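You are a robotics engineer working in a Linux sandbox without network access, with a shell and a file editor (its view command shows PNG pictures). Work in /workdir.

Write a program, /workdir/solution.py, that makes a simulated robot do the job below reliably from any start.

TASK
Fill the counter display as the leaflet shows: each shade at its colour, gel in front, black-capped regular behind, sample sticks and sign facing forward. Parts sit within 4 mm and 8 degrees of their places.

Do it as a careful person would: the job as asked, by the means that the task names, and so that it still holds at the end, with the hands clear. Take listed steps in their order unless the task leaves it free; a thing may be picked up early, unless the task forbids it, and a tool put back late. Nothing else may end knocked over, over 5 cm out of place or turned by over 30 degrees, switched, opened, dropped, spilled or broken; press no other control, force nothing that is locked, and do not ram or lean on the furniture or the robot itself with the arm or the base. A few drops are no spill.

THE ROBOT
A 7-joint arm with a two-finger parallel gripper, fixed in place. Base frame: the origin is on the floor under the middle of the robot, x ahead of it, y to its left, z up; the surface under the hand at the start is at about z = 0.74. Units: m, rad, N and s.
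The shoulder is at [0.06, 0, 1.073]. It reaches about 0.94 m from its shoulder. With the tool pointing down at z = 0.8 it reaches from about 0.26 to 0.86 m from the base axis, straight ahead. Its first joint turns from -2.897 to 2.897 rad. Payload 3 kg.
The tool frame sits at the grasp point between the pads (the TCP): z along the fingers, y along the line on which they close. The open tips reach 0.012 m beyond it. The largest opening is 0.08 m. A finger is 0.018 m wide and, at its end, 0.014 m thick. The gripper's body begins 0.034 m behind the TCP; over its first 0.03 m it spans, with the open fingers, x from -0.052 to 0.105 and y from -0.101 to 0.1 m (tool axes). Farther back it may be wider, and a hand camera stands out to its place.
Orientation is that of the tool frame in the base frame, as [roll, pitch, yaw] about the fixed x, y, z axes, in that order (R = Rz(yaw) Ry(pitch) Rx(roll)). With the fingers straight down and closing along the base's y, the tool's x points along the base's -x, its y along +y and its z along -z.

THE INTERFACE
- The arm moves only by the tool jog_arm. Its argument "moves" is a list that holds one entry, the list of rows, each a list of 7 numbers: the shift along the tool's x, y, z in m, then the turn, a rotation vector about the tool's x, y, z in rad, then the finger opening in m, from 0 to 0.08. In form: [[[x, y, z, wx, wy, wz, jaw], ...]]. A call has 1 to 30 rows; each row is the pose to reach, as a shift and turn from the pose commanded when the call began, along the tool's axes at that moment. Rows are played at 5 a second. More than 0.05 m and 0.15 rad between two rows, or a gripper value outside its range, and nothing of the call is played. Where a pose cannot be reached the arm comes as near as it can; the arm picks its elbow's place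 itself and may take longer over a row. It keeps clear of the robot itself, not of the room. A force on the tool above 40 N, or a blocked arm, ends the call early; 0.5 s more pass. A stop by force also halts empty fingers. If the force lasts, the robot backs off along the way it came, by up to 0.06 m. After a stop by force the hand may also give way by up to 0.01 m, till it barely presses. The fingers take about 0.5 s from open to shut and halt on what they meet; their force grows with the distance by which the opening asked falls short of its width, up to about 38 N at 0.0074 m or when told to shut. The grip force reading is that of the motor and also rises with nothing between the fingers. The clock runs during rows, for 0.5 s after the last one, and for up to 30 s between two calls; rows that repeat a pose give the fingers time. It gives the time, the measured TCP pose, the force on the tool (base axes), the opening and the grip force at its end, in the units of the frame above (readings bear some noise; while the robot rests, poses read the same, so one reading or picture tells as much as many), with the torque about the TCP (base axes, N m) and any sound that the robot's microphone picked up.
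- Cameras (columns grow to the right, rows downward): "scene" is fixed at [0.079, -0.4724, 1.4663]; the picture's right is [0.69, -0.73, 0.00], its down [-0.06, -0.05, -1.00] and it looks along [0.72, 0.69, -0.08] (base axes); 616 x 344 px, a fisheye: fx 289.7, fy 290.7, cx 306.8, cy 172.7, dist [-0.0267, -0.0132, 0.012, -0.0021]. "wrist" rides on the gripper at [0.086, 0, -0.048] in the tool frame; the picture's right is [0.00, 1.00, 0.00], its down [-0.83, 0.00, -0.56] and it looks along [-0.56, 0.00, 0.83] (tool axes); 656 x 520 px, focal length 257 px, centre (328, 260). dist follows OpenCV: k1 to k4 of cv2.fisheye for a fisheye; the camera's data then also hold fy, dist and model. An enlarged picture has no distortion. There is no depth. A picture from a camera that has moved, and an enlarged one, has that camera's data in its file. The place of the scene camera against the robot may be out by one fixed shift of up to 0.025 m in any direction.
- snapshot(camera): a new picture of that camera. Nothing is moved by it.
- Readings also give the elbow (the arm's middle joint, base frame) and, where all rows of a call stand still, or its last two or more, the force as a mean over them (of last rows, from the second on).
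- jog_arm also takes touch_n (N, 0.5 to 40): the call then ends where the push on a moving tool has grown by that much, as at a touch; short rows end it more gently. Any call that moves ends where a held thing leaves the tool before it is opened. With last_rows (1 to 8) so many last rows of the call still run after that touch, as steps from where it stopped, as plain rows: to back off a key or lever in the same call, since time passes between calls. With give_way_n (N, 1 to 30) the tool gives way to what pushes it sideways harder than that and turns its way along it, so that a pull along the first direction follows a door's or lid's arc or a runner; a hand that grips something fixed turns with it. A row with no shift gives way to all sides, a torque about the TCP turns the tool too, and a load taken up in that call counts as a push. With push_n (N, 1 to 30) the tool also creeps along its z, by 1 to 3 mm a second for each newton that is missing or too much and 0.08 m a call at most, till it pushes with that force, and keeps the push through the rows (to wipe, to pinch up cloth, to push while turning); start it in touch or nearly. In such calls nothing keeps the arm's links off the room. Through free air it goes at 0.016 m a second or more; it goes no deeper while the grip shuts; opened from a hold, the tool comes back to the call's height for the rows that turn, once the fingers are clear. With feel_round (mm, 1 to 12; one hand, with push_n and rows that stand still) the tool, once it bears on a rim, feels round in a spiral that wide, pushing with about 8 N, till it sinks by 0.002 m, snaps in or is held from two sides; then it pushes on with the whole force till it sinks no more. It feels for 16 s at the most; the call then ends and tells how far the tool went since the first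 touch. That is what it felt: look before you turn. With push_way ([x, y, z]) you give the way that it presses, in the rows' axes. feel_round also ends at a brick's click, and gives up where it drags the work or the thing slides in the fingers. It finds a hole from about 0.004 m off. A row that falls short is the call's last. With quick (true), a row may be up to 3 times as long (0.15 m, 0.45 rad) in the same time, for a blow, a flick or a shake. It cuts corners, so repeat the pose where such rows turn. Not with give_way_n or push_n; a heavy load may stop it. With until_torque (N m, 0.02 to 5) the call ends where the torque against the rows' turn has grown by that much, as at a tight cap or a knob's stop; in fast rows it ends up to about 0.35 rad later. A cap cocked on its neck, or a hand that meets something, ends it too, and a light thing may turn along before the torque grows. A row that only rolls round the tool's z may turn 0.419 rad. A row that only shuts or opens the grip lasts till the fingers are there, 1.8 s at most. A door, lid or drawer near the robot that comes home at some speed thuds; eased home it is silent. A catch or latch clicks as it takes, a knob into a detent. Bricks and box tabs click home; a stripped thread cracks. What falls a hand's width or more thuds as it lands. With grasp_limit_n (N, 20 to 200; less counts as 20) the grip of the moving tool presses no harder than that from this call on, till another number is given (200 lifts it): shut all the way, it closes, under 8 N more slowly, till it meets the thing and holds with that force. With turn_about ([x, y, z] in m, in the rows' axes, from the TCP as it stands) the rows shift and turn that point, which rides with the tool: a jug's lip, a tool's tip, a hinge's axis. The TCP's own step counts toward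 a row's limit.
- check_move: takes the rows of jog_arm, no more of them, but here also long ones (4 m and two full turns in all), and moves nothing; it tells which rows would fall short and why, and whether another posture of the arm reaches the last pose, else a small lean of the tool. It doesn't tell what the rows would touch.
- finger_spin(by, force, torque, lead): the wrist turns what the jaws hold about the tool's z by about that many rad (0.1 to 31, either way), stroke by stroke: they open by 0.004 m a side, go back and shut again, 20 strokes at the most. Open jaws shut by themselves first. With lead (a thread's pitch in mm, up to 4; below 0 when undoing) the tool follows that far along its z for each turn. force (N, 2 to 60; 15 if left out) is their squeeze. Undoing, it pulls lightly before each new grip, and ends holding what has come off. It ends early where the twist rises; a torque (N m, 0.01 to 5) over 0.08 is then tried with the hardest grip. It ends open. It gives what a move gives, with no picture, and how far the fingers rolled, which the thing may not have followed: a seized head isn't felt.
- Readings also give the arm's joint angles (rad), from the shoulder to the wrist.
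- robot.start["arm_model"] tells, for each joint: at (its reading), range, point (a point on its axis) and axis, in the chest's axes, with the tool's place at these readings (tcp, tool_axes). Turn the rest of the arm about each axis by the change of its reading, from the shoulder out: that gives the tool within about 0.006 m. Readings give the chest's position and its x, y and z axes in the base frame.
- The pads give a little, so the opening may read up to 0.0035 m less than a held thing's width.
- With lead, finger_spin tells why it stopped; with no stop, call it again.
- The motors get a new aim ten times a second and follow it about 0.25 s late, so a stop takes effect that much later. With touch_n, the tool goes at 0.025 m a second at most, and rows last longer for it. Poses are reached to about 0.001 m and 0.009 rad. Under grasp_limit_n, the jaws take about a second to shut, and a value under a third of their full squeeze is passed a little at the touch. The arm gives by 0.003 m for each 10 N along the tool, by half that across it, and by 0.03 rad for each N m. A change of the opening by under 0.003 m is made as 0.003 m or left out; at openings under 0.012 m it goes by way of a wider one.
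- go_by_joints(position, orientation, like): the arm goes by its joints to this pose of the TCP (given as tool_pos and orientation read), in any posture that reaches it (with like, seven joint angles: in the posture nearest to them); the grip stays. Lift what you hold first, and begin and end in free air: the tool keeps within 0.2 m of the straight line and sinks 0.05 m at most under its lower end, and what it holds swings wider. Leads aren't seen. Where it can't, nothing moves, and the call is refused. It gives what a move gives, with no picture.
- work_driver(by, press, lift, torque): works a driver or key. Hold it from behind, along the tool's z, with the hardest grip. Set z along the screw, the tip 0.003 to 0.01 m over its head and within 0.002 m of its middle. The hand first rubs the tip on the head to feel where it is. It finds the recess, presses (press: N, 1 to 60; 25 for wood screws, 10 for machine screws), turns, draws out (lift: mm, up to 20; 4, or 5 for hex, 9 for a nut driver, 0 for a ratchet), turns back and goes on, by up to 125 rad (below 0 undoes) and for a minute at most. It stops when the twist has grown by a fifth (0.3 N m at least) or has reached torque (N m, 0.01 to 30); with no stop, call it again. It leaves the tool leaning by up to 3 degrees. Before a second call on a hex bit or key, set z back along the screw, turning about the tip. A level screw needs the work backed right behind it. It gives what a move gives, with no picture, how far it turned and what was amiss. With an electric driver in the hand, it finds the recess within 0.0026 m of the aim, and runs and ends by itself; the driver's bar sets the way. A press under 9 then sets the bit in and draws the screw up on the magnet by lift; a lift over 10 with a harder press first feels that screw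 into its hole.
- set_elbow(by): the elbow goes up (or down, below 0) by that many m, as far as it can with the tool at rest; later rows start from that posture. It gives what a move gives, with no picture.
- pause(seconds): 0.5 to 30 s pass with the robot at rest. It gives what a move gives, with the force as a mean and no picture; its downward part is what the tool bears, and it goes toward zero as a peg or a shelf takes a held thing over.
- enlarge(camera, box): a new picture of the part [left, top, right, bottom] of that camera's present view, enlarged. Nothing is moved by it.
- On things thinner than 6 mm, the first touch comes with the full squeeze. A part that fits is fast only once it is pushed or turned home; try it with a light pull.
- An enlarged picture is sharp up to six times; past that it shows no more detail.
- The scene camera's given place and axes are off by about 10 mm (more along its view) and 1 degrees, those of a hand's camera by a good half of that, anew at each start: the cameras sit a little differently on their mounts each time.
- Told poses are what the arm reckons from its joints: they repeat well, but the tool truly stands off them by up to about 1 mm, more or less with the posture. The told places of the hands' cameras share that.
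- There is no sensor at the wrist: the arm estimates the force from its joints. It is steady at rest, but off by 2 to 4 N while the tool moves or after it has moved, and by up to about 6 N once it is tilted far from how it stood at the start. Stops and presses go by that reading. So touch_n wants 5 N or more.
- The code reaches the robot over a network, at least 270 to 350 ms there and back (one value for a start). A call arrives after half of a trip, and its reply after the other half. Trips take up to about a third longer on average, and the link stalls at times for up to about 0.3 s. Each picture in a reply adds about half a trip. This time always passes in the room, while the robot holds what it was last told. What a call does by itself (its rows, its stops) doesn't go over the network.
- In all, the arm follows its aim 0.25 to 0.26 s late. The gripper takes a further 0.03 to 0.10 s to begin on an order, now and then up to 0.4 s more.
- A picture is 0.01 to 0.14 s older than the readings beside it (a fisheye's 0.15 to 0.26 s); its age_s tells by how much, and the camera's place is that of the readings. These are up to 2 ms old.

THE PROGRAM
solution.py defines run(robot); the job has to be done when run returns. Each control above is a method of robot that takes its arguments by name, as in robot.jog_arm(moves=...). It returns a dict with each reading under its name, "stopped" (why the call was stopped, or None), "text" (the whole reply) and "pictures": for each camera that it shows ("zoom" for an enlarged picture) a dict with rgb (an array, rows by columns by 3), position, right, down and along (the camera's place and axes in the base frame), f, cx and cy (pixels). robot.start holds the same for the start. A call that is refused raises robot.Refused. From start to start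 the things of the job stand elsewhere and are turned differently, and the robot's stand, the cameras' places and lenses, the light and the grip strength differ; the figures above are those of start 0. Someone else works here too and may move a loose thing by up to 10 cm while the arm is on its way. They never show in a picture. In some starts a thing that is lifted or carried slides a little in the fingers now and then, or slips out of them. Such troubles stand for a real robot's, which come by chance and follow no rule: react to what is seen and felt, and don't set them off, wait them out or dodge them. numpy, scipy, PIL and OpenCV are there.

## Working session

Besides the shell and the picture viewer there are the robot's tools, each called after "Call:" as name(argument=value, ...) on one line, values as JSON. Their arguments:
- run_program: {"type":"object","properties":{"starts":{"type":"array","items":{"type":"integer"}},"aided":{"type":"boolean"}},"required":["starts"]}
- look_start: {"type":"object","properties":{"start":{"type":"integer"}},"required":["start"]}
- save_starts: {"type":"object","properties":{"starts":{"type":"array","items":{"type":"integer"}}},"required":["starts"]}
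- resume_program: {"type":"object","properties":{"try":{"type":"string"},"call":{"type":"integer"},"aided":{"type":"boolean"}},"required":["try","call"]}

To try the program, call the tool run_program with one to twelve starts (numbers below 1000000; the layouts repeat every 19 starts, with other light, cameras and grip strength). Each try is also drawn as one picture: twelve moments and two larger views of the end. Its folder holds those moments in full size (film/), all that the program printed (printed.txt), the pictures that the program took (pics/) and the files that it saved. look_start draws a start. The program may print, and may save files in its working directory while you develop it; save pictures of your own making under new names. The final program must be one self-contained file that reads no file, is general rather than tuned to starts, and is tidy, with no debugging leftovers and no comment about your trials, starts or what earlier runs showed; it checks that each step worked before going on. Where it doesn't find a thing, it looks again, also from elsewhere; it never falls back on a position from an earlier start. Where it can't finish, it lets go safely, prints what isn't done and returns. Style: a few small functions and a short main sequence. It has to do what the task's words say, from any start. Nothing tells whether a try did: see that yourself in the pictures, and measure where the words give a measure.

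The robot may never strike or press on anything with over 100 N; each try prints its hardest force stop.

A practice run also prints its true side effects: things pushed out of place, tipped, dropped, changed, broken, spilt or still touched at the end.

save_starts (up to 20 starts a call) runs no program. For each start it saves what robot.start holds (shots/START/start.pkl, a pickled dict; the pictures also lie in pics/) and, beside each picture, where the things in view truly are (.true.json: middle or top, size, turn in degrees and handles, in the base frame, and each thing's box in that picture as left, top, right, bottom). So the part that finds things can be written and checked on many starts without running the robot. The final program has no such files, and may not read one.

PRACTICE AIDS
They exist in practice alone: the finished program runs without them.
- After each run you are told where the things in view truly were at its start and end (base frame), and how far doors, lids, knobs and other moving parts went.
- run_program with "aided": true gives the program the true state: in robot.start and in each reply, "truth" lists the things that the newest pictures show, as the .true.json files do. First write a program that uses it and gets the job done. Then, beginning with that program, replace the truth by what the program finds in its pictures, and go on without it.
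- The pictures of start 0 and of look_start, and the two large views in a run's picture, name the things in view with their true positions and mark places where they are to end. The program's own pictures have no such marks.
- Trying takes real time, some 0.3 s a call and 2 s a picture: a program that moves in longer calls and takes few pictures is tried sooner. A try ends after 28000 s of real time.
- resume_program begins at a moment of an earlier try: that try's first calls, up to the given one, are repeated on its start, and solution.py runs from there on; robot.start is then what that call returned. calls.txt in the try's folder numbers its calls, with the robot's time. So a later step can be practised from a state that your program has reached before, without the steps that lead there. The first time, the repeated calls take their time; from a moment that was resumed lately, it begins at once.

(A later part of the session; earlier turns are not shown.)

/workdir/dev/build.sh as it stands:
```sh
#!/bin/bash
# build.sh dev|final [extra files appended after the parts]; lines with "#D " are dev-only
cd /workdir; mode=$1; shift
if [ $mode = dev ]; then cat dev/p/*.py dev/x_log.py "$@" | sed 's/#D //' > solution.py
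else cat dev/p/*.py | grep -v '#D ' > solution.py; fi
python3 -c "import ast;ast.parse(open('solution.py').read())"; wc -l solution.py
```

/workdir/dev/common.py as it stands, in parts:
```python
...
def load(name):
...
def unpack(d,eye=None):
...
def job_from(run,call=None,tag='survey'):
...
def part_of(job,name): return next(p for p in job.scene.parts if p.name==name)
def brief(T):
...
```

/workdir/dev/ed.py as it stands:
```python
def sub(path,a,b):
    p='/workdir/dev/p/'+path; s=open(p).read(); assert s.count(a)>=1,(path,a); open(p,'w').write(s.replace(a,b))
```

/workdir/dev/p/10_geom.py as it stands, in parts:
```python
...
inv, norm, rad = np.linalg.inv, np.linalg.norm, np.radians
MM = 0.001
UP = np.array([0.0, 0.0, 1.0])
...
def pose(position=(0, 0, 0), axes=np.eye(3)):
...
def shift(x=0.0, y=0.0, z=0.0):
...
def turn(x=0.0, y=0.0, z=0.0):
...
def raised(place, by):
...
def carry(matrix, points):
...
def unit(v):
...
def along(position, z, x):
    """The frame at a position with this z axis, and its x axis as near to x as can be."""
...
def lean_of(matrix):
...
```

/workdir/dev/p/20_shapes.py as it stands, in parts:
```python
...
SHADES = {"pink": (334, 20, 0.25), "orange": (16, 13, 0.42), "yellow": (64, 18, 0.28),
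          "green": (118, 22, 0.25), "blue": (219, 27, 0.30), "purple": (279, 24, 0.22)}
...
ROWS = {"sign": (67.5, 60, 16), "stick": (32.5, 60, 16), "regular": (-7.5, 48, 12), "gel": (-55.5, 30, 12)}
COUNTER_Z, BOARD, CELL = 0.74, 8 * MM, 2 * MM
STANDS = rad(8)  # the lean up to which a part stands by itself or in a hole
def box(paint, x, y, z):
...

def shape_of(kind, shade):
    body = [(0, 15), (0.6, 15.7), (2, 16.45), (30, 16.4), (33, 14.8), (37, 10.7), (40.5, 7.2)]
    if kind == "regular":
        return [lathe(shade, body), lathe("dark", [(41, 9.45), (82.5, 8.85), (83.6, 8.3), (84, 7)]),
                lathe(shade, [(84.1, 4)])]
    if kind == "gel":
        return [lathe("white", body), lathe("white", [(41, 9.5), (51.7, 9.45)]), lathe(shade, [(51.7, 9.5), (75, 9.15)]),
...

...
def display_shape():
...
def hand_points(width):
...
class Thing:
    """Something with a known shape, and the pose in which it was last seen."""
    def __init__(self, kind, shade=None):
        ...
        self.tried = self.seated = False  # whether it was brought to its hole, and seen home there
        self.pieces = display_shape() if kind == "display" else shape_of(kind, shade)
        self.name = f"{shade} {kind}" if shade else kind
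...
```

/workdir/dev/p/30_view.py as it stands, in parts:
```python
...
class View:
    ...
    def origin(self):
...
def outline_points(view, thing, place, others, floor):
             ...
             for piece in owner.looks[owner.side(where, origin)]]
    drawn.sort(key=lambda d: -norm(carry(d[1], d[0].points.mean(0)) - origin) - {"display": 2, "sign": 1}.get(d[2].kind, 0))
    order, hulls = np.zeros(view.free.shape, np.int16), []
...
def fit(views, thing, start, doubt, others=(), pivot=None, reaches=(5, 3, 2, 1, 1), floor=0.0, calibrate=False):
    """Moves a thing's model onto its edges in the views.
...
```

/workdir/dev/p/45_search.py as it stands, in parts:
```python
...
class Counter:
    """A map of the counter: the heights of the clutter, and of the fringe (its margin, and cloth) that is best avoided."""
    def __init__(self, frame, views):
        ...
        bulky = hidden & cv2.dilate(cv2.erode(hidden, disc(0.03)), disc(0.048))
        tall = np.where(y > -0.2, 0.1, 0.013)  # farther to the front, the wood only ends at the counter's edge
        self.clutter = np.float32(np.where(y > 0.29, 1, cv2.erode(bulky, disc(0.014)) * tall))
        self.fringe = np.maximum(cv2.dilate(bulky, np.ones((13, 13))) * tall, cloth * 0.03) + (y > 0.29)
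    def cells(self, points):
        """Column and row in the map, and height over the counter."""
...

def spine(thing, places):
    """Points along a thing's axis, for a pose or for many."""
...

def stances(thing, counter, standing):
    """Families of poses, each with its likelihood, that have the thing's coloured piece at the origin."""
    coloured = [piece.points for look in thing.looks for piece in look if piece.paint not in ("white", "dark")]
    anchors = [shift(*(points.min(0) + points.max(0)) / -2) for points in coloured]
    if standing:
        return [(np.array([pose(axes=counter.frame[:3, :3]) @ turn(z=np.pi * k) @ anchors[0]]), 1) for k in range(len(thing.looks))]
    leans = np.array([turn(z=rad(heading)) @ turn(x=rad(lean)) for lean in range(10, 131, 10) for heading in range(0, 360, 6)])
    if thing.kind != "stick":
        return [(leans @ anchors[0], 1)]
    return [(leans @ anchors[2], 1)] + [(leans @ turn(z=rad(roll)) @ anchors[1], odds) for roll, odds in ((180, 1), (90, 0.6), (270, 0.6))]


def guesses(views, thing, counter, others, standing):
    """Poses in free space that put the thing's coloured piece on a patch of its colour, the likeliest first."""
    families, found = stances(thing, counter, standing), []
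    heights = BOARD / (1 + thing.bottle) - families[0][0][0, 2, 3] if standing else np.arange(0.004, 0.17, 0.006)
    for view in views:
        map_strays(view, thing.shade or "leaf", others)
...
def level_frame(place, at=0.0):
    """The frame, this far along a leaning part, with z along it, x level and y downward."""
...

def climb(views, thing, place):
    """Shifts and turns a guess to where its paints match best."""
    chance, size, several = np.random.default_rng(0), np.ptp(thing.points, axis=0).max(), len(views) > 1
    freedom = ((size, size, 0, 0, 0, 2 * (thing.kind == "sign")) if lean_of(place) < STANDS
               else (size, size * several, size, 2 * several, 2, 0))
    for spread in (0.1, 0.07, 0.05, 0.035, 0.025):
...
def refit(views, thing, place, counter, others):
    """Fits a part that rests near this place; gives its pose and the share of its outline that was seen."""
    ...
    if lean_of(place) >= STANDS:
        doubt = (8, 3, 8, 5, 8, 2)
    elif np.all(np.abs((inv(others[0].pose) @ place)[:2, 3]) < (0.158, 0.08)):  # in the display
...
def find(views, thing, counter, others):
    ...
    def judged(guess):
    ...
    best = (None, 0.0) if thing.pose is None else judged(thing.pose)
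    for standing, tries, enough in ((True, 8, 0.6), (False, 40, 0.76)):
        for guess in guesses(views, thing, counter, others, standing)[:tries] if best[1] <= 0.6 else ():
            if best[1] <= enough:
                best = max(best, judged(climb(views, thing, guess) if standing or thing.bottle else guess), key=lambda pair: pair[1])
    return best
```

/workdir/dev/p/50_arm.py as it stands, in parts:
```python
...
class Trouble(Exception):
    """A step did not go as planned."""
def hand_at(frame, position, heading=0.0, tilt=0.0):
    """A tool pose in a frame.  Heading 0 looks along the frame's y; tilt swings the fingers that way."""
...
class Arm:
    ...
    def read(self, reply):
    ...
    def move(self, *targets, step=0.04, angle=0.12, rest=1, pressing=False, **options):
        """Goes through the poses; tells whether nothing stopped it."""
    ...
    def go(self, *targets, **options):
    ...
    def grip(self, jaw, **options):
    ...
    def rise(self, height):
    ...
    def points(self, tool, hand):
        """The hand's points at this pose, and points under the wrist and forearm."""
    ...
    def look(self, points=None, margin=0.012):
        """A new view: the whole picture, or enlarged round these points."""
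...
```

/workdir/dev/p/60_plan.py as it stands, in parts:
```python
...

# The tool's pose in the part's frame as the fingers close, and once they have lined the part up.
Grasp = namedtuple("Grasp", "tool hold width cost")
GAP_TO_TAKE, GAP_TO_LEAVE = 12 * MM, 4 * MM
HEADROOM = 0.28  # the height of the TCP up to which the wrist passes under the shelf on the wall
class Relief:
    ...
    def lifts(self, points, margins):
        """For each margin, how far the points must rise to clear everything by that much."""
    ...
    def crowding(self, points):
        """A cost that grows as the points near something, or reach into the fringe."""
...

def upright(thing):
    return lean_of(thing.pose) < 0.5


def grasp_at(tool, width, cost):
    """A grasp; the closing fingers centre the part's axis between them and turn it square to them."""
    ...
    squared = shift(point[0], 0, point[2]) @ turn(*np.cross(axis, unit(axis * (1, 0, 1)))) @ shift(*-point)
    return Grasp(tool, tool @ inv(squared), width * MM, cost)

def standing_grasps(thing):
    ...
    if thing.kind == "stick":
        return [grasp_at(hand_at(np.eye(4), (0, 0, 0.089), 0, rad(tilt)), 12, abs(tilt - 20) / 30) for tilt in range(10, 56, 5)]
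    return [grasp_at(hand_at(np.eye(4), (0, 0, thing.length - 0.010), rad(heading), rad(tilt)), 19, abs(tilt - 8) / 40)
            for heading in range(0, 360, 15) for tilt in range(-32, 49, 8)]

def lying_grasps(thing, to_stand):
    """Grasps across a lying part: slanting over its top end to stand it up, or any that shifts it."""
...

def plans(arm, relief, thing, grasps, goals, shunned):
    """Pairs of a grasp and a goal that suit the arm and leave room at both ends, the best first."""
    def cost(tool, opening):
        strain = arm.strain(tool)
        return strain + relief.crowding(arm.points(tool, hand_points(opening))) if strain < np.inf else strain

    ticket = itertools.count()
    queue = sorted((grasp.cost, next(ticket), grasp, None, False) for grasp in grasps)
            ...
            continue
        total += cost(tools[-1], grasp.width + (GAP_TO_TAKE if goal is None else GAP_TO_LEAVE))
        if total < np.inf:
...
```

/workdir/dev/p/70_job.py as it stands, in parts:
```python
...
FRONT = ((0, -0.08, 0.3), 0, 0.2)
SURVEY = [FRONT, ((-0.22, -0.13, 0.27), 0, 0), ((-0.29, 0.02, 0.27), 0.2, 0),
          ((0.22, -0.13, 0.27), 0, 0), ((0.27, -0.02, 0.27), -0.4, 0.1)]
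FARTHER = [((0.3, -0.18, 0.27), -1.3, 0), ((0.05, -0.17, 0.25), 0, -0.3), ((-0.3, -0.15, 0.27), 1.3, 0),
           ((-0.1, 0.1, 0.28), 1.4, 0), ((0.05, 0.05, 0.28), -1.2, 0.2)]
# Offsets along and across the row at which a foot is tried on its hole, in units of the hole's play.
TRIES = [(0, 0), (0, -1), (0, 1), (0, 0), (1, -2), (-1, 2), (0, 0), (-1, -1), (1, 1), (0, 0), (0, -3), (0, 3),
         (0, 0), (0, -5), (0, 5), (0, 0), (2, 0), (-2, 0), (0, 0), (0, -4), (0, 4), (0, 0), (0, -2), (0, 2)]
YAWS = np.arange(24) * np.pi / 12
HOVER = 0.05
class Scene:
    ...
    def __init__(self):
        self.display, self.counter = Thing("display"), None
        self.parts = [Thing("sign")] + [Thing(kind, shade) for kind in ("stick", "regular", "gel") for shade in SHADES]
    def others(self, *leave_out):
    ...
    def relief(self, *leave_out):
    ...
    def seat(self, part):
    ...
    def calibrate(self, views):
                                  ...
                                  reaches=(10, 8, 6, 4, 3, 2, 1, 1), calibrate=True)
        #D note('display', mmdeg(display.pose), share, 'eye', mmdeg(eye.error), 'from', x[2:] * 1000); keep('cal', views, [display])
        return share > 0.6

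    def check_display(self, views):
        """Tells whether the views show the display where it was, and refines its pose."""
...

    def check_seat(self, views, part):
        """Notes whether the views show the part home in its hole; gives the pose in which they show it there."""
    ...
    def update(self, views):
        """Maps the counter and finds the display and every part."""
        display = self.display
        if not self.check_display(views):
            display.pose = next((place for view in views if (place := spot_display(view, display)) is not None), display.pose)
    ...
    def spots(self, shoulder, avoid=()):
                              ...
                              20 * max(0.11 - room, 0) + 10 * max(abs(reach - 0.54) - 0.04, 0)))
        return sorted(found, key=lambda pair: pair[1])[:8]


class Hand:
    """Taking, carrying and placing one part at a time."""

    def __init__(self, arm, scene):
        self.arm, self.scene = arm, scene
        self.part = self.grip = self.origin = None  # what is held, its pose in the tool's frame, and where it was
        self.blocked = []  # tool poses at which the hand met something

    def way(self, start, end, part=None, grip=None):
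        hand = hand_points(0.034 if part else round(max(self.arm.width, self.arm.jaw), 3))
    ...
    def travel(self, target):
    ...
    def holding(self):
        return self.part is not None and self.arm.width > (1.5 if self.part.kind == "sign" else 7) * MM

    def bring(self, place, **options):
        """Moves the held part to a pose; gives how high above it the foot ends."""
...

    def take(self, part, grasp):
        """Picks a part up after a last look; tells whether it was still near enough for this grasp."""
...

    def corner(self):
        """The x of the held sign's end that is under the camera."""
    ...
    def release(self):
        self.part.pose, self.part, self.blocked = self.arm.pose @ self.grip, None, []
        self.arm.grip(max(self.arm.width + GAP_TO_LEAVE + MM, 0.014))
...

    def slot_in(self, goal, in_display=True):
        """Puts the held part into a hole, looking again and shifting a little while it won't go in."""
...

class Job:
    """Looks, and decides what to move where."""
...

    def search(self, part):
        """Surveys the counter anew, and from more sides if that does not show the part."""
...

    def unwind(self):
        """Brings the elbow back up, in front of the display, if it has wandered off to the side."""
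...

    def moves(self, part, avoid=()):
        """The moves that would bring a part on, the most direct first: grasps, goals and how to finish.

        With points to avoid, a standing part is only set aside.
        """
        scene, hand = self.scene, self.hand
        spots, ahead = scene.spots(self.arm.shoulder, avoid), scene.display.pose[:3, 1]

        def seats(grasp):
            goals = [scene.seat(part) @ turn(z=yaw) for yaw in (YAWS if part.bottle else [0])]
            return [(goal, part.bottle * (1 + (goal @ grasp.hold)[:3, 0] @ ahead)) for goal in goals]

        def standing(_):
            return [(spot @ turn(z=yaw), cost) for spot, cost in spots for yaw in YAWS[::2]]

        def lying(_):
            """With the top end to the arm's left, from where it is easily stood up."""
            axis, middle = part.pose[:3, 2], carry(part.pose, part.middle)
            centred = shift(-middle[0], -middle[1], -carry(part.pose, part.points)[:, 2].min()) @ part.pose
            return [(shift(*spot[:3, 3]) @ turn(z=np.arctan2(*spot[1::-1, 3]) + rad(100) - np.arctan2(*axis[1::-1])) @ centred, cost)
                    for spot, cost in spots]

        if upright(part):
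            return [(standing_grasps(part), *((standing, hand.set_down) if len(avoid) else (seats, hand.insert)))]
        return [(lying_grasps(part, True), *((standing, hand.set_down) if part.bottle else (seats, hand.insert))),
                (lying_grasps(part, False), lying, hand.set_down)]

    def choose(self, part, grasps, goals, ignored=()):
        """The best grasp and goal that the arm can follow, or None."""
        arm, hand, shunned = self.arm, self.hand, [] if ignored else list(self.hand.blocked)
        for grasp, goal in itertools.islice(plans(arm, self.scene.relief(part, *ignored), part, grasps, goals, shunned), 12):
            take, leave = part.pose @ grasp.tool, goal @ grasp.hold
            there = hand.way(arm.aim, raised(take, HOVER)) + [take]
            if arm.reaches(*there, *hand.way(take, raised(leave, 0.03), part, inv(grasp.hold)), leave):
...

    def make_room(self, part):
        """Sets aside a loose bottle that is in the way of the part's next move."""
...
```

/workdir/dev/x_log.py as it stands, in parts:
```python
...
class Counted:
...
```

```bash
cd /workdir/dev; cat > /tmp/e11.py <<'E'
exec(open('/workdir/dev/ed.py').read())
# ---- finder: three stages
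sub('45_search.py','''def stances(thing, counter, standing):
    """Families of poses, each with its likelihood, that have the thing's coloured piece at the origin."""''',
'''def stances(thing, counter, leans):
    """Families of poses, each with its likelihood, that have the thing's coloured piece at the origin."""''')
sub('45_search.py','''    if standing:
        return [(np.array([pose''','''    if leans is STANDING:
        return [(np.array([pose''')
sub('45_search.py','''    leans = np.array([turn(z=rad(heading)) @ turn(x=rad(lean)) for lean in range(10, 131, 10) for heading in range(0, 360, 6)])
    if thing.kind != "stick":
        return [(leans @ anchors[0], 1)]
    return [(leans @ anchors[2], 1)] + [(leans @ turn(z=rad(roll)) @ anchors[1], odds) for roll, odds in ((180, 1), (90, 0.6), (270, 0.6))]''',
'''    axes = np.array([turn(z=rad(heading)) @ turn(x=rad(lean)) for lean in leans for heading in range(0, 360, 6)])
    if thing.bottle:
        return [(axes @ anchors[0], 1)]
    return [(axes @ turn(z=rad(roll)) @ anchors[anchor], odds)
            for roll, anchor, odds in ((0, 2, 1), (180, 1, 1), (90, 1, 0.6), (270, 1, 0.6))]''')
sub('45_search.py','def guesses(views, thing, counter, others, standing):','def guesses(views, thing, counter, others, leans):')
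sub('45_search.py','''    families, found = stances(thing, counter, standing), []
    heights = BOARD / (1 + thing.bottle) - families[0][0][0, 2, 3] if standing else np.arange(0.004, 0.17, 0.006)
''','''    families, found, standing = stances(thing, counter, leans), [], leans is STANDING
    if standing:
        heights = BOARD / (1 + thing.bottle) - families[0][0][0, 2, 3]
    else:
        heights = np.arange(0.004, 0.17, 0.006) if leans is LEANING else 0.018 if thing.bottle else 0.005
''')
sub('45_search.py','''def climb(views, thing, place):
    """Shifts and turns a guess to where its paints match best."""
    chance, size, several = np.random.default_rng(0), np.ptp(thing.points, axis=0).max(), len(views) > 1
''','''def climb(views, thing, place, aloft=False):
    """Slides and turns a guess, and if it is aloft also lifts and tips it, to where its paints match best."""
    chance, size = np.random.default_rng(0), np.ptp(thing.points, axis=0).max()
''')
sub('45_search.py','(size, size * several, size, 2 * several, 2, 0)','(size, size * aloft, size, 2 * aloft, 2, 0)')
sub('45_search.py','doubt = (8, 3, 8, 5, 8, 2)','doubt = (8, 3, 8, 5, 8, 0.5)')
sub('45_search.py','''    for standing, tries, enough in ((True, 8, 0.6), (False, 40, 0.76)):
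        for guess in guesses(views, thing, counter, others, standing)[:tries] if best[1] <= 0.6 else ():
            if best[1] <= enough:
                best = max(best, judged(climb(views, thing, guess) if standing or thing.bottle else guess), key=lambda pair: pair[1])
    return best''','''    for leans, tries, known, enough in SEARCHES[:1] if thing.kind == "sign" else SEARCHES:
        for guess in guesses(views, thing, counter, others, leans)[:tries] if best[1] <= known else ():
            if best[1] <= enough:
                start = climb(views, thing, guess, leans is LEANING) if leans is STANDING or thing.bottle else guess
                best = max(best, judged(start), key=lambda pair: pair[1])
    return best''')
sub('45_search.py','''def spine(thing, places):''','''# Leans in degrees, from the likeliest on; how many guesses are tried, unless a match is known, till one is good enough.
STANDING, LYING, LEANING = [0], [90], range(10, 131, 10)
SEARCHES = [(STANDING, 8, 0.6, 0.6), (LYING, 10, 0.55, 0.7), (LEANING, 40, 0.58, 0.76)]


def spine(thing, places):''')
sub('45_search.py','''        tall = np.where(y > -0.2, 0.1, 0.013)  # farther to the front, the wood only ends at the counter's edge
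''','''        # The leaflet slopes up to the wall; at the front, the wood only ends at the counter's edge.
        tall = np.where(y > -0.2, np.maximum(0.1, 1.55 * (y - 0.185)), 0.013)
''')
E
python3 /tmp/e11.py; (python3 t33.py 0 2 3 6 7 8 > /tmp/a.txt &  python3 t33.py 9 12 13 14 17 18 > /tmp/b.txt; wait); cat /tmp/a.txt /tmp/b.txt
```

```text
0 13s min 0.60 []
2 35s min 0.58 ['yellow stick off 6 0.65', 'green gel off 4 0.63']
3 14s min 0.61 []
6 24s min 0.58 []
7 23s min 0.55 ['orange stick off 5 0.81', 'blue stick off 5 0.69', 'green gel off 4 0.67']
8 15s min 0.61 ['green regular off 4 0.61']
9 17s min 0.58 ['blue stick off 4 0.77']
12 15s min 0.59 []
13 26s min 0.60 []
14 15s min 0.65 []
17 41s min 0.54 []
18 41s min 0.52 ['green regular off 5 0.70']
```

```bash
cd /workdir/dev; (python3 t30.py 10 013_start26 013_start29 > /tmp/a.txt &  python3 t30.py 10 013_start31 013_start34 > /tmp/b.txt; wait); cat /tmp/a.txt /tmp/b.txt
```

```text
start26 pink stick      0.91 11.2s   2.7 mm tilt  98 vs 98 up -0.99
start26 orange stick    0.67 22.6s   2.0 mm tilt  12 vs 14 up 0.21
start26 yellow stick    0.83  0.7s   0.7 mm tilt   2 vs 3 up -0.03
start26 green stick     0.86 11.3s   2.3 mm tilt 112 vs 112 up -0.92
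start26 blue stick      0.78  4.0s   1.9 mm tilt  90 vs 90 up -1.00
start26 purple stick    0.71  0.7s  up -0.04
start26 orange regular  0.71  0.6s   0.9 mm tilt   0 vs 0 
start26 blue regular    0.75  3.6s   0.9 mm tilt 105 vs 106 
start26 green gel       0.86  4.2s   1.3 mm tilt  88 vs 88 
start29 pink stick      0.60 21.9s   6.3 mm tilt   8 vs 13 up 0.13
start29 orange stick    0.85  8.7s   1.4 mm tilt 114 vs 113 up -0.91
start29 yellow stick    0.86  3.8s   1.7 mm tilt  90 vs 90 up 1.00
start29 green stick     0.64  0.7s   2.4 mm tilt   1 vs 3 up -0.02
start29 blue stick      0.72  3.0s   1.5 mm tilt  95 vs 94 up -1.00
start29 purple stick    0.89 11.4s   1.5 mm tilt 112 vs 112 up -0.93
start29 orange regular  0.79  5.2s   1.8 mm tilt 127 vs 126 
start29 blue regular    0.54 17.8s   1.4 mm tilt   0 vs 0 
start29 yellow gel      0.82  4.5s   1.4 mm tilt  91 vs 92 
start31 pink stick      0.82  2.5s   2.5 mm tilt  94 vs 95 up -1.00
start31 orange stick    0.50 22.2s  58.2 mm tilt  88 vs 90 up -1.00
start31 yellow stick    0.82 10.9s   3.3 mm tilt 108 vs 107 up -0.95
start31 green stick     0.84 11.5s   2.0 mm tilt 113 vs 112 up -0.92
start31 blue stick      0.75  6.5s   1.8 mm tilt  87 vs 90 up -0.00
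start31 purple stick    0.95  2.0s  up 1.00
start31 orange regular  0.85  1.9s   1.0 mm tilt  97 vs 98 
start31 pink gel        0.83  8.6s   1.2 mm tilt  62 vs 63 
start31 green gel       0.83  4.2s   0.8 mm tilt  90 vs 90 
start34 pink stick      0.92  3.0s   3.8 mm tilt  90 vs 90 up -1.00
start34 orange stick    0.91  1.5s   2.8 mm tilt  96 vs 95 up 1.00
start34 yellow stick    0.82 11.7s   2.9 mm tilt  88 vs 88 up -1.00
start34 green stick     0.85  4.0s   3.3 mm tilt  91 vs 90 up -1.00
start34 blue stick      0.69  0.7s   2.3 mm tilt   1 vs 4 up -0.02
start34 purple stick    0.89  3.5s  up -1.00
start34 orange regular  0.76  8.1s   3.4 mm tilt 100 vs 99 
start34 blue regular    0.51 17.6s  48.1 mm tilt 114 vs 65 
start34 yellow gel      0.66  0.7s   2.3 mm tilt   0 vs 0 
```

```bash
cd /workdir/dev; cat > /tmp/e12.py <<'E'
exec(open('/workdir/dev/ed.py').read())
# ---- racks
sub('20_shapes.py','''COUNTER_Z, BOARD, CELL''','''RACK_SLOTS = [(side * x, 144.1, 26) for side in (-1, 1) for x in (185, 228, 271)]  # the mouths of the sticks' slots
COUNTER_Z, BOARD, CELL''')
sub('20_shapes.py','''def shape_of(kind, shade):
    body =''','''def shape_of(kind, shade):
    if kind == "display":
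        return display_shape()
    if kind == "rack":
        return [box("dark", (x - 6.4, x + 6.4), (y - 1.5, y + 1.5), (z,)) for x, y, z in RACK_SLOTS]
    body =''')
sub('20_shapes.py','self.pieces = display_shape() if kind == "display" else shape_of(kind, shade)','self.pieces = shape_of(kind, shade)')
sub('30_view.py','{"display": 2, "sign": 1}','{"display": 2, "rack": 2, "sign": 1}')
# ---- grasps
sub('60_plan.py','''def upright(thing):
    return lean_of(thing.pose) < 0.5


''','''def awkwardness(arm, relief, tool, opening):
    strain = arm.strain(tool)
    return strain + relief.crowding(arm.points(tool, hand_points(opening))) if strain < np.inf else strain


''')
sub('60_plan.py','''        return [grasp_at(hand_at(np.eye(4), (0, 0, 0.089), 0, rad(tilt)), 12, abs(tilt - 20) / 30) for tilt in range(10, 56, 5)]
''','''        return [grasp_at(hand_at(np.eye(4), (0, 0, at * MM), 0, rad(tilt)), 12, abs(tilt - 20) / 30 + (at - 89) / 5)
                for at, tilt in [(89, tilt) for tilt in range(10, 56, 5)] + [(95, 5), (95, 10)]]
''')
s=open('/workdir/dev/p/60_plan.py').read()
a=s.index('def lying_grasps'); b=s.index('def plans')
s=s[:a]+'''def roll_of(thing):
    """The turn about a lying part's axis to its level frame; for a stick, to the nearest of its four sides."""
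    roll = np.arctan2(*(inv(thing.pose) @ level_frame(thing.pose))[1::-1, 0])
    return roll if thing.bottle else np.round(roll / rad(90)) * rad(90)


def lying_grasps(thing, to_stand):
    """Grasps across a lying part: slanting over its top end to stand it up, or any that shifts it."""
    level, slants = turn(z=roll_of(thing)), range(45, 136, 15)
    if thing.bottle:
        places, ups, rolls, skews = [(thing.length - 0.015, 19), (0.015, 33)], (0, 3, 6, 9), range(-24, 25, 8), (0, -15, 15)
    elif abs(level[0, 0]) > 0.5:
        places, ups, rolls, skews = [(at * MM, 12) for at in (92, 62, 35, 12)], range(0, 20, 2), (0,), (0,)
    else:  # a stick on its edge
        places, ups, rolls, skews = [(at * MM, 2.5) for at in (35, 12)] * (not to_stand), range(0, 20, 2), (0,), (0,)
    choices = (places[:1], (0,), (40, 45, 50), (0,), (0,)) if to_stand else (places, (0, 1), slants, rolls, skews)
    return [grasp_at(hand_at(level @ shift(0, -up * MM, at) @ turn(y=rad(skew)), (0, 0, 0), rad(roll), rad(slant))
                     @ turn(z=flip * np.pi), width, up / 10 + abs(roll) / 24 + abs(skew) / 10 + abs(slant - 90) / 90 * (not to_stand))
            for (at, width), flip, slant, roll, skew in itertools.product(*choices) for up in ups]


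def laid_down(thing, grasp, spot):
    """A lying part's pose on a spot, with its top end to the arm's left, from where it is easily stood up."""
    axis, roll = carry(turn(z=rad(100)), unit(spot[:3, 3] * (1, 1, 0))), roll_of(thing)
    face_up = 0 if thing.bottle else rad(25) * np.sin(roll)  # so that a stick on its edge sinks onto its back
    place = along(spot[:3, 3], axis, np.cross(axis, UP)) @ turn(z=face_up - roll) @ shift(*-thing.middle)
    lowest = min(carry(place, thing.points)[:, 2].min(), carry(place @ grasp.hold, hand_points(grasp.width + GAP_TO_LEAVE))[:, 2].min() - 2 * MM)
    return raised(place, spot[2, 3] - lowest)


'''+s[b:]
open('/workdir/dev/p/60_plan.py','w').write(s)
sub('60_plan.py','''    def cost(tool, opening):
        strain = arm.strain(tool)
        return strain + relief.crowding(arm.points(tool, hand_points(opening))) if strain < np.inf else strain

''','')
sub('60_plan.py','total += cost(tools[-1], ','total += awkwardness(arm, relief, tools[-1], ')
# ---- scene
sub('70_job.py','self.display, self.counter = Thing("display"), None','self.display, self.rack, self.counter = Thing("display"), Thing("rack"), None')
s=open('/workdir/dev/p/70_job.py').read()
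a=s.index('    def check_display'); b=s.index('    def check_seat')
s=s[:a]+'''    def check(self, holder, views):
        """Tells whether the views show the display or the rack where it was, and refines its pose."""
        doubt = (1.5, 1.5, 0.7, 0.2, 0.2, 0.4) if holder is self.display else (1.5, 1.5, 0.2, 0.03, 0.03, 0.1)
        place, share = fit(views, holder, holder.pose, doubt, self.others(holder), reaches=(3, 2, 1, 1))
        #D note(' ', holder.kind, share, mmdeg(inv(holder.pose) @ place)[:3])
        if share > 0.4:
            holder.pose = place
        return share > 0.4

'''+s[b:]
open('/workdir/dev/p/70_job.py','w').write(s)
sub('70_job.py','self.check_display(views)','self.check(display, views)')
sub('70_job.py','''        #D note('display', mmdeg(display.pose)''','''        self.rack.pose, self.counter = display.pose, Counter(display.pose, views)
        #D note('display', mmdeg(display.pose)''')
E
sed -i '$d' /tmp/e12.py; sed -i '$d' /tmp/e12.py; python3 /tmp/e12.py; grep -n "Counter(self\|check(" p/70_job.py
```

```text
55:    def check(self, holder, views):
76:        if not self.check(display, views):
78:            self.check(display, views)
79:        self.counter = Counter(self.counter.frame if self.counter else display.pose, views)
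```

```bash
cd /workdir/dev; cat > /tmp/e13.py <<'E'
exec(open('/workdir/dev/ed.py').read())
J='70_job.py'
sub(J,'''        self.counter = Counter(self.counter.frame if self.counter else display.pose, views)
''','''        if self.rack.pose is None:  # it is fixed to the board on which the display first stands
            self.rack.pose = display.pose
        self.counter = Counter(self.rack.pose, views)
''')
sub(J,'''        return sorted(found, key=lambda pair: pair[1])[:8]
''','''        return sorted(found, key=lambda pair: pair[1])[:8]

    def free_slots(self):
        """A stick's poses, facing either way, in the empty slots of the rack."""
        taken = np.vstack([spine(other, other.pose) for other in self.others()])
        slots = [self.rack.pose @ shift(x * MM, y * MM, BOARD) for x, y, _ in RACK_SLOTS]
        return [slot @ turn(z=yaw) for slot in slots for yaw in (0, np.pi)
                if norm(taken[:, :2] - slot[:2, 3], axis=1).min() > 0.025]
''')
sub(J,'''        self.part = self.grip = self.origin = None  # what is held, its pose in the tool's frame, and where it was
        self.blocked = []  # tool poses at which the hand met something
''','''        self.part = self.grip = self.origin = None  # what is held, its pose in the tool's frame, and where it was
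        self.span = 0.0  # the opening at which it was gripped
        self.shunned = []  # tool poses at which taking a part failed
''')
sub(J,'''self.arm.width > (1.5 if self.part.kind == "sign" else 7) * MM''','''self.arm.width > 0.6 * self.span''')
s=open('/workdir/dev/p/'+J).read()
a=s.index('    def take(self'); b=s.index('    def corner(self')
s=s[:a]+'''    def last_look(self, part):
        """Refines the pose of a part from above it; tells whether it has hardly moved."""
        scene, view = self.scene, self.arm.look(carry(part.pose, part.points), 0.02)
        place, share = refit([view], part, part.pose, scene.counter, scene.others(part))
        if share < 0.6 and lean_of(part.pose) > STANDS:  # it may have rolled
            rolled = refit([view], part, climb([view], part, part.pose), scene.counter, scene.others(part))
            place, share = max((place, share), rolled, key=lambda pair: pair[1])
        #D note('  look', share, mmdeg(inv(part.pose) @ place)); keep('look', [view], [part], place=place)
        if share < 0.45:
            raise Trouble(f"the {part.name} is not where it was")
        moved, part.pose = np.abs(spine(part, place) - spine(part, part.pose)).max(), place
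        return moved < 6 * MM

    def take(self, part, grasp):
        """Picks a part up; tells whether it was still near enough for this grasp."""
        arm = self.arm
        self.shunned.append(part.pose @ grasp.tool)
        self.travel(raised(part.pose @ grasp.tool, HOVER))
        if not self.last_look(part):
            self.shunned.pop()
            return False
        tool, arm.jaw = part.pose @ grasp.tool, grasp.width + GAP_TO_TAKE
        arm.go(raised(tool, HOVER - 5 * MM), rest=3)
        if not arm.move(raised(tool, grasp.dip / 2), step=0.005, touch_n=9):
            #D note('  blocked', mmdeg(inv(tool) @ arm.pose), arm.force, arm.stopped[:30])
            raise Trouble(f"the hand met something on its way to the {part.name}")
        if grasp.dip:
            arm.move(raised(tool, -grasp.dip), step=MM, touch_n=6)
            #D note('  dip', (arm.pose - tool)[2, 3] * 1000, arm.force, bool(arm.stopped))
            grasp = grasp_at(inv(part.pose) @ raised(tool, (arm.pose - tool)[2, 3]), grasp.width / MM, 0)
        arm.grip(0)
        #D note('  grip', arm.width * 1000, arm.force, arm.joints)
        if abs(arm.width - grasp.width + MM) > min(4 * MM, 0.5 * grasp.width):
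            raise Trouble(f"the fingers missed the {part.name}")
        self.part, self.grip, self.origin, self.span, self.shunned = part, inv(grasp.hold), part.pose, arm.width, []
        part.seated = False
        return True

'''+s[b:]
a=s.index('    def slot_in(self'); b=s.index('class Job')
s=s[:a]+'''    def slot_in(self, holder, mouth):
        """Puts the held part into a hole, looking again and shifting a little while it won't go in."""
        part, mouth = self.part, inv(holder.pose) @ mouth
        play, hover = (1.0 if part.bottle else 0.35) * MM, 0.04 if part.kind == "stick" else 0.014
        above = self.tipped(mouth, -5, hover / -MM, 4) if part.kind == "sign" else raised(mouth, hover)
        self.travel(holder.pose @ above @ inv(self.grip))
        for x, y in TRIES:
            if not (x or y) or part.kind == "sign":
                self.bring(holder.pose @ above, step=0.01, rest=2)
                beside = mouth[:3, 3] + [(-0.06, -0.03, 0), (0.06, -0.03, 0)]
                view = self.measure(*carry(holder.pose, beside[:2 * (part.kind != "sign")]))
                if not self.scene.check(holder, [view]) and holder.kind == "display":
                    raise Trouble("the display is not where it was")
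            if self.enter(holder.pose @ shift(x * play, y * play) @ mouth):
                return self.release()
            lowest = carry(self.arm.aim @ self.grip, part.points)[:, 2].min()
            self.arm.move(raised(self.arm.aim, (holder.pose @ mouth)[2, 3] + 7 * MM - lowest), step=0.004)
        raise Trouble(f"the {part.name} does not go in")

    def insert(self, goal):
        part, scene = self.part, self.scene
        part.tried = True
        self.slot_in(scene.display, raised(goal, ROWS[part.kind][2] * MM))
        if part.kind == "sign":
            self.travel(hand_at(scene.display.pose, *FRONT))
        view = self.arm.look(carry(scene.seat(part), part.points))
        part.pose = scene.check_seat([view], part)
        #D keep('seat', [view], [part])

    def park(self, goal):
        rack = self.scene.rack
        self.slot_in(rack, along((*goal[:2, 3], rack.pose[2, 3] + RACK_SLOTS[0][2] * MM), UP, goal[:3, 0]))

    def let_go(self):
        """Puts back what is still held, or at least lowers it onto what is under it, and clears the hand."""
        arm = self.arm
        if self.part:
            arm.grip(0)
        with contextlib.suppress(Trouble):
            if self.holding():
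                racked = not self.part.bottle and lean_of(self.origin) < STANDS and carry(inv(self.scene.rack.pose), self.origin[:3, 3])[1] > 0.13
                (self.park if racked else self.set_down)(self.origin)
        if self.part and arm.width > 0.7 * MM:
            arm.move(raised(arm.aim, COUNTER_Z - arm.aim[2, 3]), step=0.004, touch_n=6)
        if self.part:
            self.part.pose, self.part = None, None
        if arm.jaw == 0:
            arm.grip(arm.width + GAP_TO_TAKE)
        arm.rise(0.24)


'''+s[b:]
a=s.index('    def search(self'); b=s.index('    def unwind(self')
s=s[:a]+'''    def survey(self, stops):
        self.unwind()
        self.scene.update(self.views_from(stops))

'''+s[b:]
a=s.index('    def moves(self'); b=s.index('    def choose(self')
s=s[:a]+'''    def moves(self, part, avoid=()):
        """The moves that would bring a part on, the most direct first: grasps, goals and how to finish.

        With points to avoid, a standing part is only set aside.
        """
        arm, scene, hand = self.arm, self.scene, self.hand
        spots, ahead, lean = scene.spots(arm.shoulder, avoid), scene.display.pose[:3, 1], lean_of(part.pose)

        def seats(grasp):
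            goals = [scene.seat(part) @ turn(z=yaw) for yaw in (YAWS if part.bottle else [0])]
            return [(goal, part.bottle * (1 + (goal @ grasp.hold)[:3, 0] @ ahead)) for goal in goals]

        def standing(_):
            return [(spot @ turn(z=yaw), cost) for spot, cost in spots for yaw in YAWS[::2]]

        def lying(grasp):
            return [(laid_down(part, grasp, spot), cost) for spot, cost in spots]

        if lean < 0.5:
            yield standing_grasps(part), *((standing, hand.set_down) if len(avoid) else (seats, hand.insert))
        if lean < STANDS:
            return
        if part.bottle:
            yield lying_grasps(part, True), standing, hand.set_down
        else:  # a stick that lies on its face goes by way of the rack, where it can be taken from the other side
            relief = scene.relief(part)
            slots = [(slot, min(awkwardness(arm, relief, slot @ grasp.tool, grasp.width + GAP_TO_TAKE) for grasp in standing_grasps(part)))
                     for slot in scene.free_slots()]
            yield lying_grasps(part, True), seats, hand.insert
            yield lying_grasps(part, True), lambda _: slots, hand.park
        yield lying_grasps(part, False), lying, hand.set_down

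'''+s[b:]
a=s.index('    def make_room(self')
s=s[:a]+'''    def make_room(self, part, even_seated):
        """Sets aside a bottle that is in the way of the part's next move."""
        bottles = [other for other in self.scene.others(part) if other.bottle and (even_seated or not other.seated)]
        for grasps, goals, _ in self.moves(part):
            plan = self.choose(part, grasps, goals, bottles)
            if plan:
                grasp, goal = plan
                hand = hand_points(grasp.width + GAP_TO_TAKE)
                ends = [self.arm.points(tool, hand) for tool in (part.pose @ grasp.tool, goal @ grasp.hold)]
                swept = np.vstack([points[points[:, 2] < points[:, 2].min() + 0.1] for points in ends])
                bottles.sort(key=lambda other: norm(swept[:, None] - spine(other, other.pose), axis=2).min())
                #D note('make room', [other.name for other in bottles[:3]])
                return any(self.advance(other, swept) for other in bottles[:3])
        return False

    def fill(self, part):
        """Gets one part into its place, by as many moves as that takes."""
        unsure = False
        for _ in range(12):
            try:
                if unsure or part.pose is None:
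                    self.survey(SURVEY + FARTHER)
                unsure = False
                if part.seated or part.pose is None:
                    #D if not part.seated: note('GIVE UP (unseen)', part.name)
                    return
                if not (self.advance(part) or self.make_room(part, False) or self.make_room(part, True)):
                    #D note('GIVE UP', part.name)
                    self.hand.shunned = []
                    return
            except (Trouble, self.arm.robot.Refused) as trouble:
                print(f"{part.name}: {trouble}")
                #D note('TROUBLE', str(trouble)[:150]); keep('trouble', [self.arm.look()], [])
                self.hand.let_go()
                unsure = True


def run(robot):
    job = Job(robot)
    left = job.scene.parts
    for _ in range(3 if job.get_bearings() else 0):
        for kind in ROWS:
            for part in 2 * [part for part in left if part.kind == kind]:
                job.fill(part)
        job.survey(REVIEW)
        left = [part for part in job.scene.parts if not part.seated]
        if not left:
            break
    print("Not done: " + ", ".join(part.name for part in left) if left else "The display is filled.")
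'''
s=s.replace('self.hand.blocked','self.hand.shunned').replace('self.part.pose, self.part, self.blocked = self.arm.pose @ self.grip, None, []','self.part.pose, self.part = self.arm.pose @ self.grip, None')
s=s.replace('''# Offsets along and across''','''REVIEW = SURVEY[1::2] + [FRONT]
# Offsets along and across''')
open('/workdir/dev/p/'+J,'w').write(s)
P='60_plan.py'
sub(P,'''# The tool's pose in the part's frame as the fingers close, and once they have lined the part up.
Grasp = namedtuple("Grasp", "tool hold width cost")''','''# The tool's pose in the part's frame as the fingers close, and once they have lined the part up.
# For a thin part, the fingers go on down by as much as dip, till they touch what it lies on.
Grasp = namedtuple("Grasp", "tool hold width cost dip")''')
sub(P,'def grasp_at(tool, width, cost):','def grasp_at(tool, width, cost, dip=0):')
sub(P,'width * MM, cost)','width * MM, cost, dip * MM)')
sub(P,'''                     @ turn(z=flip * np.pi), width, up / 10 + abs(roll) / 24 + abs(skew) / 10 + abs(slant - 90) / 90 * (not to_stand))
''','''                     @ turn(z=flip * np.pi), width,
                     up / 10 + abs(roll) / 24 + abs(skew) / 10 + abs(slant - 90) / 90 * (not to_stand), 0 if thing.bottle else min(up, 7))
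''')
E
python3 /tmp/e13.py; grep -n "upright\|blocked\|\.search\|review" p/*.py x_*.py; ./build.sh dev
```

```text
p/30_view.py:100:        side = np.searchsorted(run, stations) - 1
p/70_job.py:167:            #D note('  blocked', mmdeg(inv(tool) @ arm.pose), arm.force, arm.stopped[:30])
x_drop1.py:6:    for part in sc.parts[1:7]+[p for p in sc.parts[7:] if p.pose is not None and upright(p) and p.shade!='purple'][1::3]:
1350 solution.py
```

```bash
cd /workdir/dev; cat > x_drop2.py <<'E'
def run(robot):
    RNG[0]=np.random.default_rng(int(abs(robot.start['tool_pos'][1])*1e5)+1)
    for s in SHADES: DROP[s+' stick']=(0.15,0.95)
    t=time.process_time(); job=Job(Counted(robot)); sc=job.scene
    if not job.get_bearings(): return
    for part in sc.parts[:7]:
        job.fill(part); note('RESULT',part.name,part.seated)
    note('end cpu',time.process_time()-t)
E
./build.sh dev dev/x_drop.py dev/x_drop2.py
cat > t37.py <<'E'
exec(open('/workdir/dev/common.py').read())
# plans for the dropped parts in old drop data
for r in sys.argv[1:]:
    job,V0,K=job_from(r); d=[d for d in K if d['tag']=='survey'][-1]; V,th=unpack(d); sc=job.scene
    sc.rack.pose=sc.counter.frame; sc.parts[0].pose=th[1].pose; sc.parts[0].tried=True
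    drops=[' '.join(l.split()[3:5]) for l in open(glob.glob(f'/workdir/runs/{r}*/log.txt')[0]) if 'INJ' in l]
    for p in sc.parts:
        if p.name in drops: p.pose=None
    sc.update(V)
    pickle.dump([p.pose for p in sc.parts],open(f'/tmp/poses_{r}.pkl','wb'))
    for p in sc.parts:
        if p.name in drops and p.pose is not None:
            t=time.time(); out='NONE'
            for k,(g,goals,fin) in enumerate(job.moves(p)):
                plan=job.choose(p,g,goals)
                if plan: out='%d %s take %s leave %s'%(k,fin.__name__,brief(inv(sc.rack.pose)@p.pose@plan[0].tool),brief(inv(sc.rack.pose)@plan[1]@plan[0].hold)); break
            L=inv(sc.rack.pose)@p.pose
            print(r[-2:],'%-14s'%p.name,(carry(L,p.middle)*1000).round(),'lean %.0f az %.0f up %.1f'%(np.degrees(lean_of(L)),np.degrees(np.arctan2(L[1,2],L[0,2])),-L[2,1]),out,'%.0fs'%(time.time()-t),flush=True)
E
(python3 t37.py 013_start26 013_start29 > /tmp/a.txt &  python3 t37.py 013_start31 013_start34 > /tmp/b.txt; wait); cat /tmp/a.txt /tmp/b.txt
```

```text
1377 solution.py
26 pink stick     [240.  89.  19.] lean 98 az -78 up -1.0 2 set_down take (238 101 39 h12 t8>9) leave (-308 -231 21 h-52 t0>64) 1s
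26 orange stick   [-66.  47. 108.] lean 12 az 90 up 0.2 3 set_down take (-69 32 96 h166 t78>-15) leave (-308 -231 14 h-52 t0>64) 1s
26 yellow stick   [271. 142.  58.] lean 2 az -83 up -0.0 0 insert take (271 141 97 h0 t22>1) leave (-22 32 133 h0 t20>0) 0s
26 green stick    [  20. -101.   22.] lean 112 az -96 up -0.9 2 set_down take (19 -114 22 h-5 t7>1) leave (-329 -247 16 h-52 t15>128) 1s
26 blue stick     [-266.  -64.   11.] lean 90 az -90 up -1.0 2 set_down take (-266 -106 24 h180 t0>178) leave (-353 -266 16 h128 t0>64) 1s
26 purple stick   [185. 142.  58.] lean 2 az -88 up -0.0 0 insert take (185 141 97 h0 t22>0) leave (110 33 133 h0 t20>0) 0s
26 orange regular [-230.  -63.   50.] lean 0 az 52 up 0.0 0 insert take (-230 -63 82 h-0 t8>0) leave (-66 -8 110 h0 t8>0) 0s
26 blue regular   [173. -89.  20.] lean 105 az -96 up -1.0 1 set_down take (170 -116 16 h-6 t15>174) leave (-341 -257 20 h-52 t30>128) 1s
26 green gel      [-210. -116.   16.] lean 88 az 58 up -1.0 1 set_down take (-222 -136 21 h-17 t15>133) leave (-302 -225 22 h128 t19>-77) 2s
29 pink stick     [-105.   50.  107.] lean 8 az 81 up 0.1 NONE 0s
29 orange stick   [-126.  -99.   23.] lean 114 az -85 up -0.9 2 set_down take (-124 -115 31 h5 t9>14) leave (391 -233 17 h-128 t15>51) 1s
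29 yellow stick   [ -34. -262.    1.] lean 90 az -87 up 1.0 0 insert take (-32 -304 17 h-177 t50>3) leave (-22 16 136 h0 t40>0) 0s
29 green stick    [-185.  142.   58.] lean 1 az -92 up -0.0 0 insert take (-185 142 97 h0 t21>-0) leave (22 32 133 h0 t20>0) 0s
29 blue stick     [-316.  -37.    8.] lean 95 az -144 up -1.0 2 set_down take (-287 -15 25 h-54 t10>125) leave (430 -264 17 h-128 t15>51) 1s
29 purple stick   [ 102. -102.   22.] lean 112 az -101 up -0.9 2 set_down take (108 -73 49 h-12 t7>-21) leave (430 -264 17 h-128 t15>51) 1s
29 orange regular [-67. -38.  54.] lean 127 az -92 up -0.8 1 set_down take (-66 -18 73 h-2 t7>-2) leave (421 -257 19 h-128 t30>51) 1s
29 blue regular   [174.  50.  50.] lean 0 az -1 up -0.0 0 insert take (174 50 82 h75 t8>75) leave (66 -8 110 h0 t8>0) 0s
29 yellow gel     [ -64. -197.   15.] lean 91 az -68 up -1.0 1 set_down take (-73 -175 15 h22 t1>19) leave (418 -255 16 h-128 t0>4) 0s
31 pink stick     [ 230. -121.    7.] lean 94 az -89 up -1.0 2 set_down take (229 -107 20 h1 t26>-178) leave (-309 -230 17 h-49 t30>131) 1s
31 yellow stick   [ -31. -120.   19.] lean 108 az -74 up -1.0 2 set_down take (-28 -132 17 h16 t3>8) leave (-329 -207 16 h-52 t15>128) 1s
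31 green stick    [  32. -100.   23.] lean 113 az -75 up -0.9 2 set_down take (35 -113 24 h15 t8>14) leave (-329 -207 16 h-52 t15>128) 1s
31 blue stick     [-249.  -52.   12.] lean 87 az -113 up -0.0 NONE 0s
31 purple stick   [231. -26.   8.] lean 90 az -169 up 1.0 2 set_down take (268 -19 24 h-79 t15>101) leave (-249 -179 17 h-56 t15>124) 1s
31 orange regular [-331.   -7.   14.] lean 97 az -118 up -1.0 1 set_down take (-319 16 24 h151 t23>-48) leave (-299 -183 22 h128 t17>-79) 2s
31 pink gel       [64. 12. 67.] lean 62 az 93 up -0.9 1 set_down take (64 30 83 h6 t29>19) leave (-339 -214 22 h128 t8>-141) 1s
31 green gel      [-188.  -15.   23.] lean 90 az -80 up -1.0 NONE 2s
34 pink stick     [221. -53.  12.] lean 90 az -105 up -1.0 2 set_down take (211 -94 30 h-15 t15>166) leave (369 -172 21 h-132 t15>47) 1s
34 orange stick   [ -76. -135.    6.] lean 96 az -99 up 1.0 0 insert take (-83 -178 17 h171 t56>-10) leave (-66 17 136 h-0 t40>-0) 0s
34 yellow stick   [-30. -62.  34.] lean 88 az 159 up -1.0 2 set_down take (-16 -68 51 h69 t2>63) leave (411 -251 21 h45 t0>-23) 1s
34 green stick    [  52. -147.    4.] lean 90 az 62 up -1.0 2 set_down take (45 -160 14 h-28 t0>143) leave (411 -251 14 h45 t0>-23) 1s
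34 blue stick     [-271.  142.   58.] lean 2 az -109 up -0.0 0 insert take (-271 141 97 h-0 t21>-1) leave (66 32 133 h-0 t20>-0) 0s
34 purple stick   [188. -62.  12.] lean 90 az -90 up -1.0 2 set_down take (188 -104 30 h-0 t30>-180) leave (370 -211 21 h-135 t30>45) 1s
34 orange regular [ -2. -12.  58.] lean 100 az 2 up -1.0 NONE 2s
34 blue regular   [88. -9. 54.] lean 114 az 1 up -0.9 NONE 2s
34 yellow gel     [-180.  -64.   46.] lean 0 az 68 up 0.0 0 insert take (-180 -64 75 h-75 t0>158) leave (-22 -56 85 h-0 t0>-102) 0s
```

```bash
cd /workdir/dev; cat > t38.py <<'E'
exec(open('/workdir/dev/common.py').read())
def setup(r):
    job,V0,K=job_from(r); sc=job.scene; sc.rack.pose=sc.counter.frame
    d=[d for d in K if d['tag']=='survey'][-1]; V,th=unpack(d); sc.counter=Counter(sc.rack.pose,V)
    for p,P in zip(sc.parts,pickle.load(open(f'/tmp/poses_{r}.pkl','rb'))): p.pose=P
    return job,sc,V
if __name__=='__main__':
  for r,n in [('013_start26','orange stick'),('013_start29','pink stick'),('013_start31','blue stick'),('013_start31','green gel')]:
    job,sc,V=setup(r); p=part_of(job,n); rel=sc.relief(p); F=inv(sc.rack.pose); arm=job.arm
    print(r,n,'sign',mmdeg(F@sc.parts[0].pose),mmdeg(F@p.pose))
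    for name,G in (('stand',lying_grasps(p,True)),('shift',lying_grasps(p,False))):
        rows=[]
        for g in G:
            T=p.pose@g.tool; pts=arm.points(T,hand_points(g.width+GAP_TO_TAKE)); cells,z=sc.counter.cells(pts); c,rw=np.rint(cells).astype(int).T
            lift=next(rel.lifts(pts,[0])); k=np.argmax(rel.grown[0][rw,c]-z)
            rows.append((lift,arm.strain(T),brief(F@T),(carry(F,pts[k])*1000).round(),(carry(inv(T),pts[k])*1000).round()))
        rows.sort(key=lambda x:x[0])
        for x in rows[:3]: print('  ',name,'%.0f %.1f'%(x[0]*1000,x[1]),*x[2:])
E
python3 t38.py
```

```text
013_start26 orange stick sign [-0.08 67.81 43.92  3.24  0.09  0.06] [-65.61  35.9   59.02 -12.32  -1.63 -14.62]
   stand 37 0.7 (-70 39 153 h-14 t38>-18) [-92.  59. 147.] [-9. 26. 12.]
   stand 37 0.7 (-70 41 152 h-14 t38>-18) [-91.  61. 147.] [-9. 26. 12.]
   stand 38 0.5 (-70 39 153 h-14 t33>-19) [-92.  59. 146.] [-9. 26. 12.]
   shift -48 1.4 (-70 32 123 h166 t63>-16) [-93.  45. 108.] [ -9. -26.  12.]
   shift -48 1.4 (-70 34 123 h166 t63>-16) [-93.  47. 108.] [ -9. -26.  12.]
   shift -48 1.4 (-69 36 122 h166 t63>-16) [-92.  49. 108.] [ -9. -26.  12.]
013_start29 pink stick sign [ 0.35 67.99 44.25  3.47  0.07  0.16] [-106.36   43.58   57.01   -7.59    0.23  -14.87]
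   stand -71 0.7 (-109 38 151 h-15 t37>-16) [-129.  -79.  116.] [115. -10. -44.]
   stand -61 0.9 (-109 38 151 h-15 t42>-16) [-135.  -73.  105.] [115.  -3. -44.]
   stand -36 0.4 (-109 38 151 h-15 t32>-16) [-118.   58.  220.] [-52.  13. -50.]
   shift -71 0.7 (-109 38 151 h-15 t37>-16) [-129.  -79.  116.] [115. -10. -44.]
   shift -60 1.3 (-109 38 151 h165 t52>-15) [-116.   57.  244.] [ 84. -10. -44.]
   shift -53 1.0 (-109 38 151 h165 t67>-15) [-82. -10. 145.] [-21.  38. -34.]
013_start31 blue stick sign [ 0.25 68.33 42.55  2.73 -0.2  -0.29] [-229.85   -6.21    8.82   50.52  -75.6    53.32]
   shift 30 0.2 (-243 -38 29 h157 t12>-22) [-219.  -35.   19.] [ 9. 21. 12.]
   shift 30 0.2 (-243 -38 29 h-23 t12>-22) [-219.  -35.   19.] [ -9. -21.  12.]
   shift 32 0.2 (-243 -38 27 h157 t12>-22) [-219.  -35.   17.] [ 9. 21. 12.]
013_start31 green gel sign [ 0.25 68.33 42.55  2.73 -0.2  -0.29] [-194.77   22.5    23.19   89.32    8.09    8.16]
   stand 54 2.9 (-184 -39 33 h-170 t50>10) [-215.  -29.   32.] [  9. -29.  12.]
   stand 55 2.8 (-184 -39 33 h-170 t45>10) [-215.  -29.   30.] [  9. -29.  12.]
   stand 56 2.7 (-184 -39 33 h-170 t40>10) [-215.  -30.   29.] [  9. -29.  12.]
   shift 14 0.0 (-192 8 32 h176 t24>-96) [-158.   14.   34.] [ 9. 32. 12.]
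   shift 17 0.0 (-192 8 29 h176 t24>-96) [-158.   14.   31.] [ 9. 32. 12.]
   shift 17 0.0 (-192 8 32 h-4 t24>-96) [-214.   62.   75.] [-52.   7. -50.]
```

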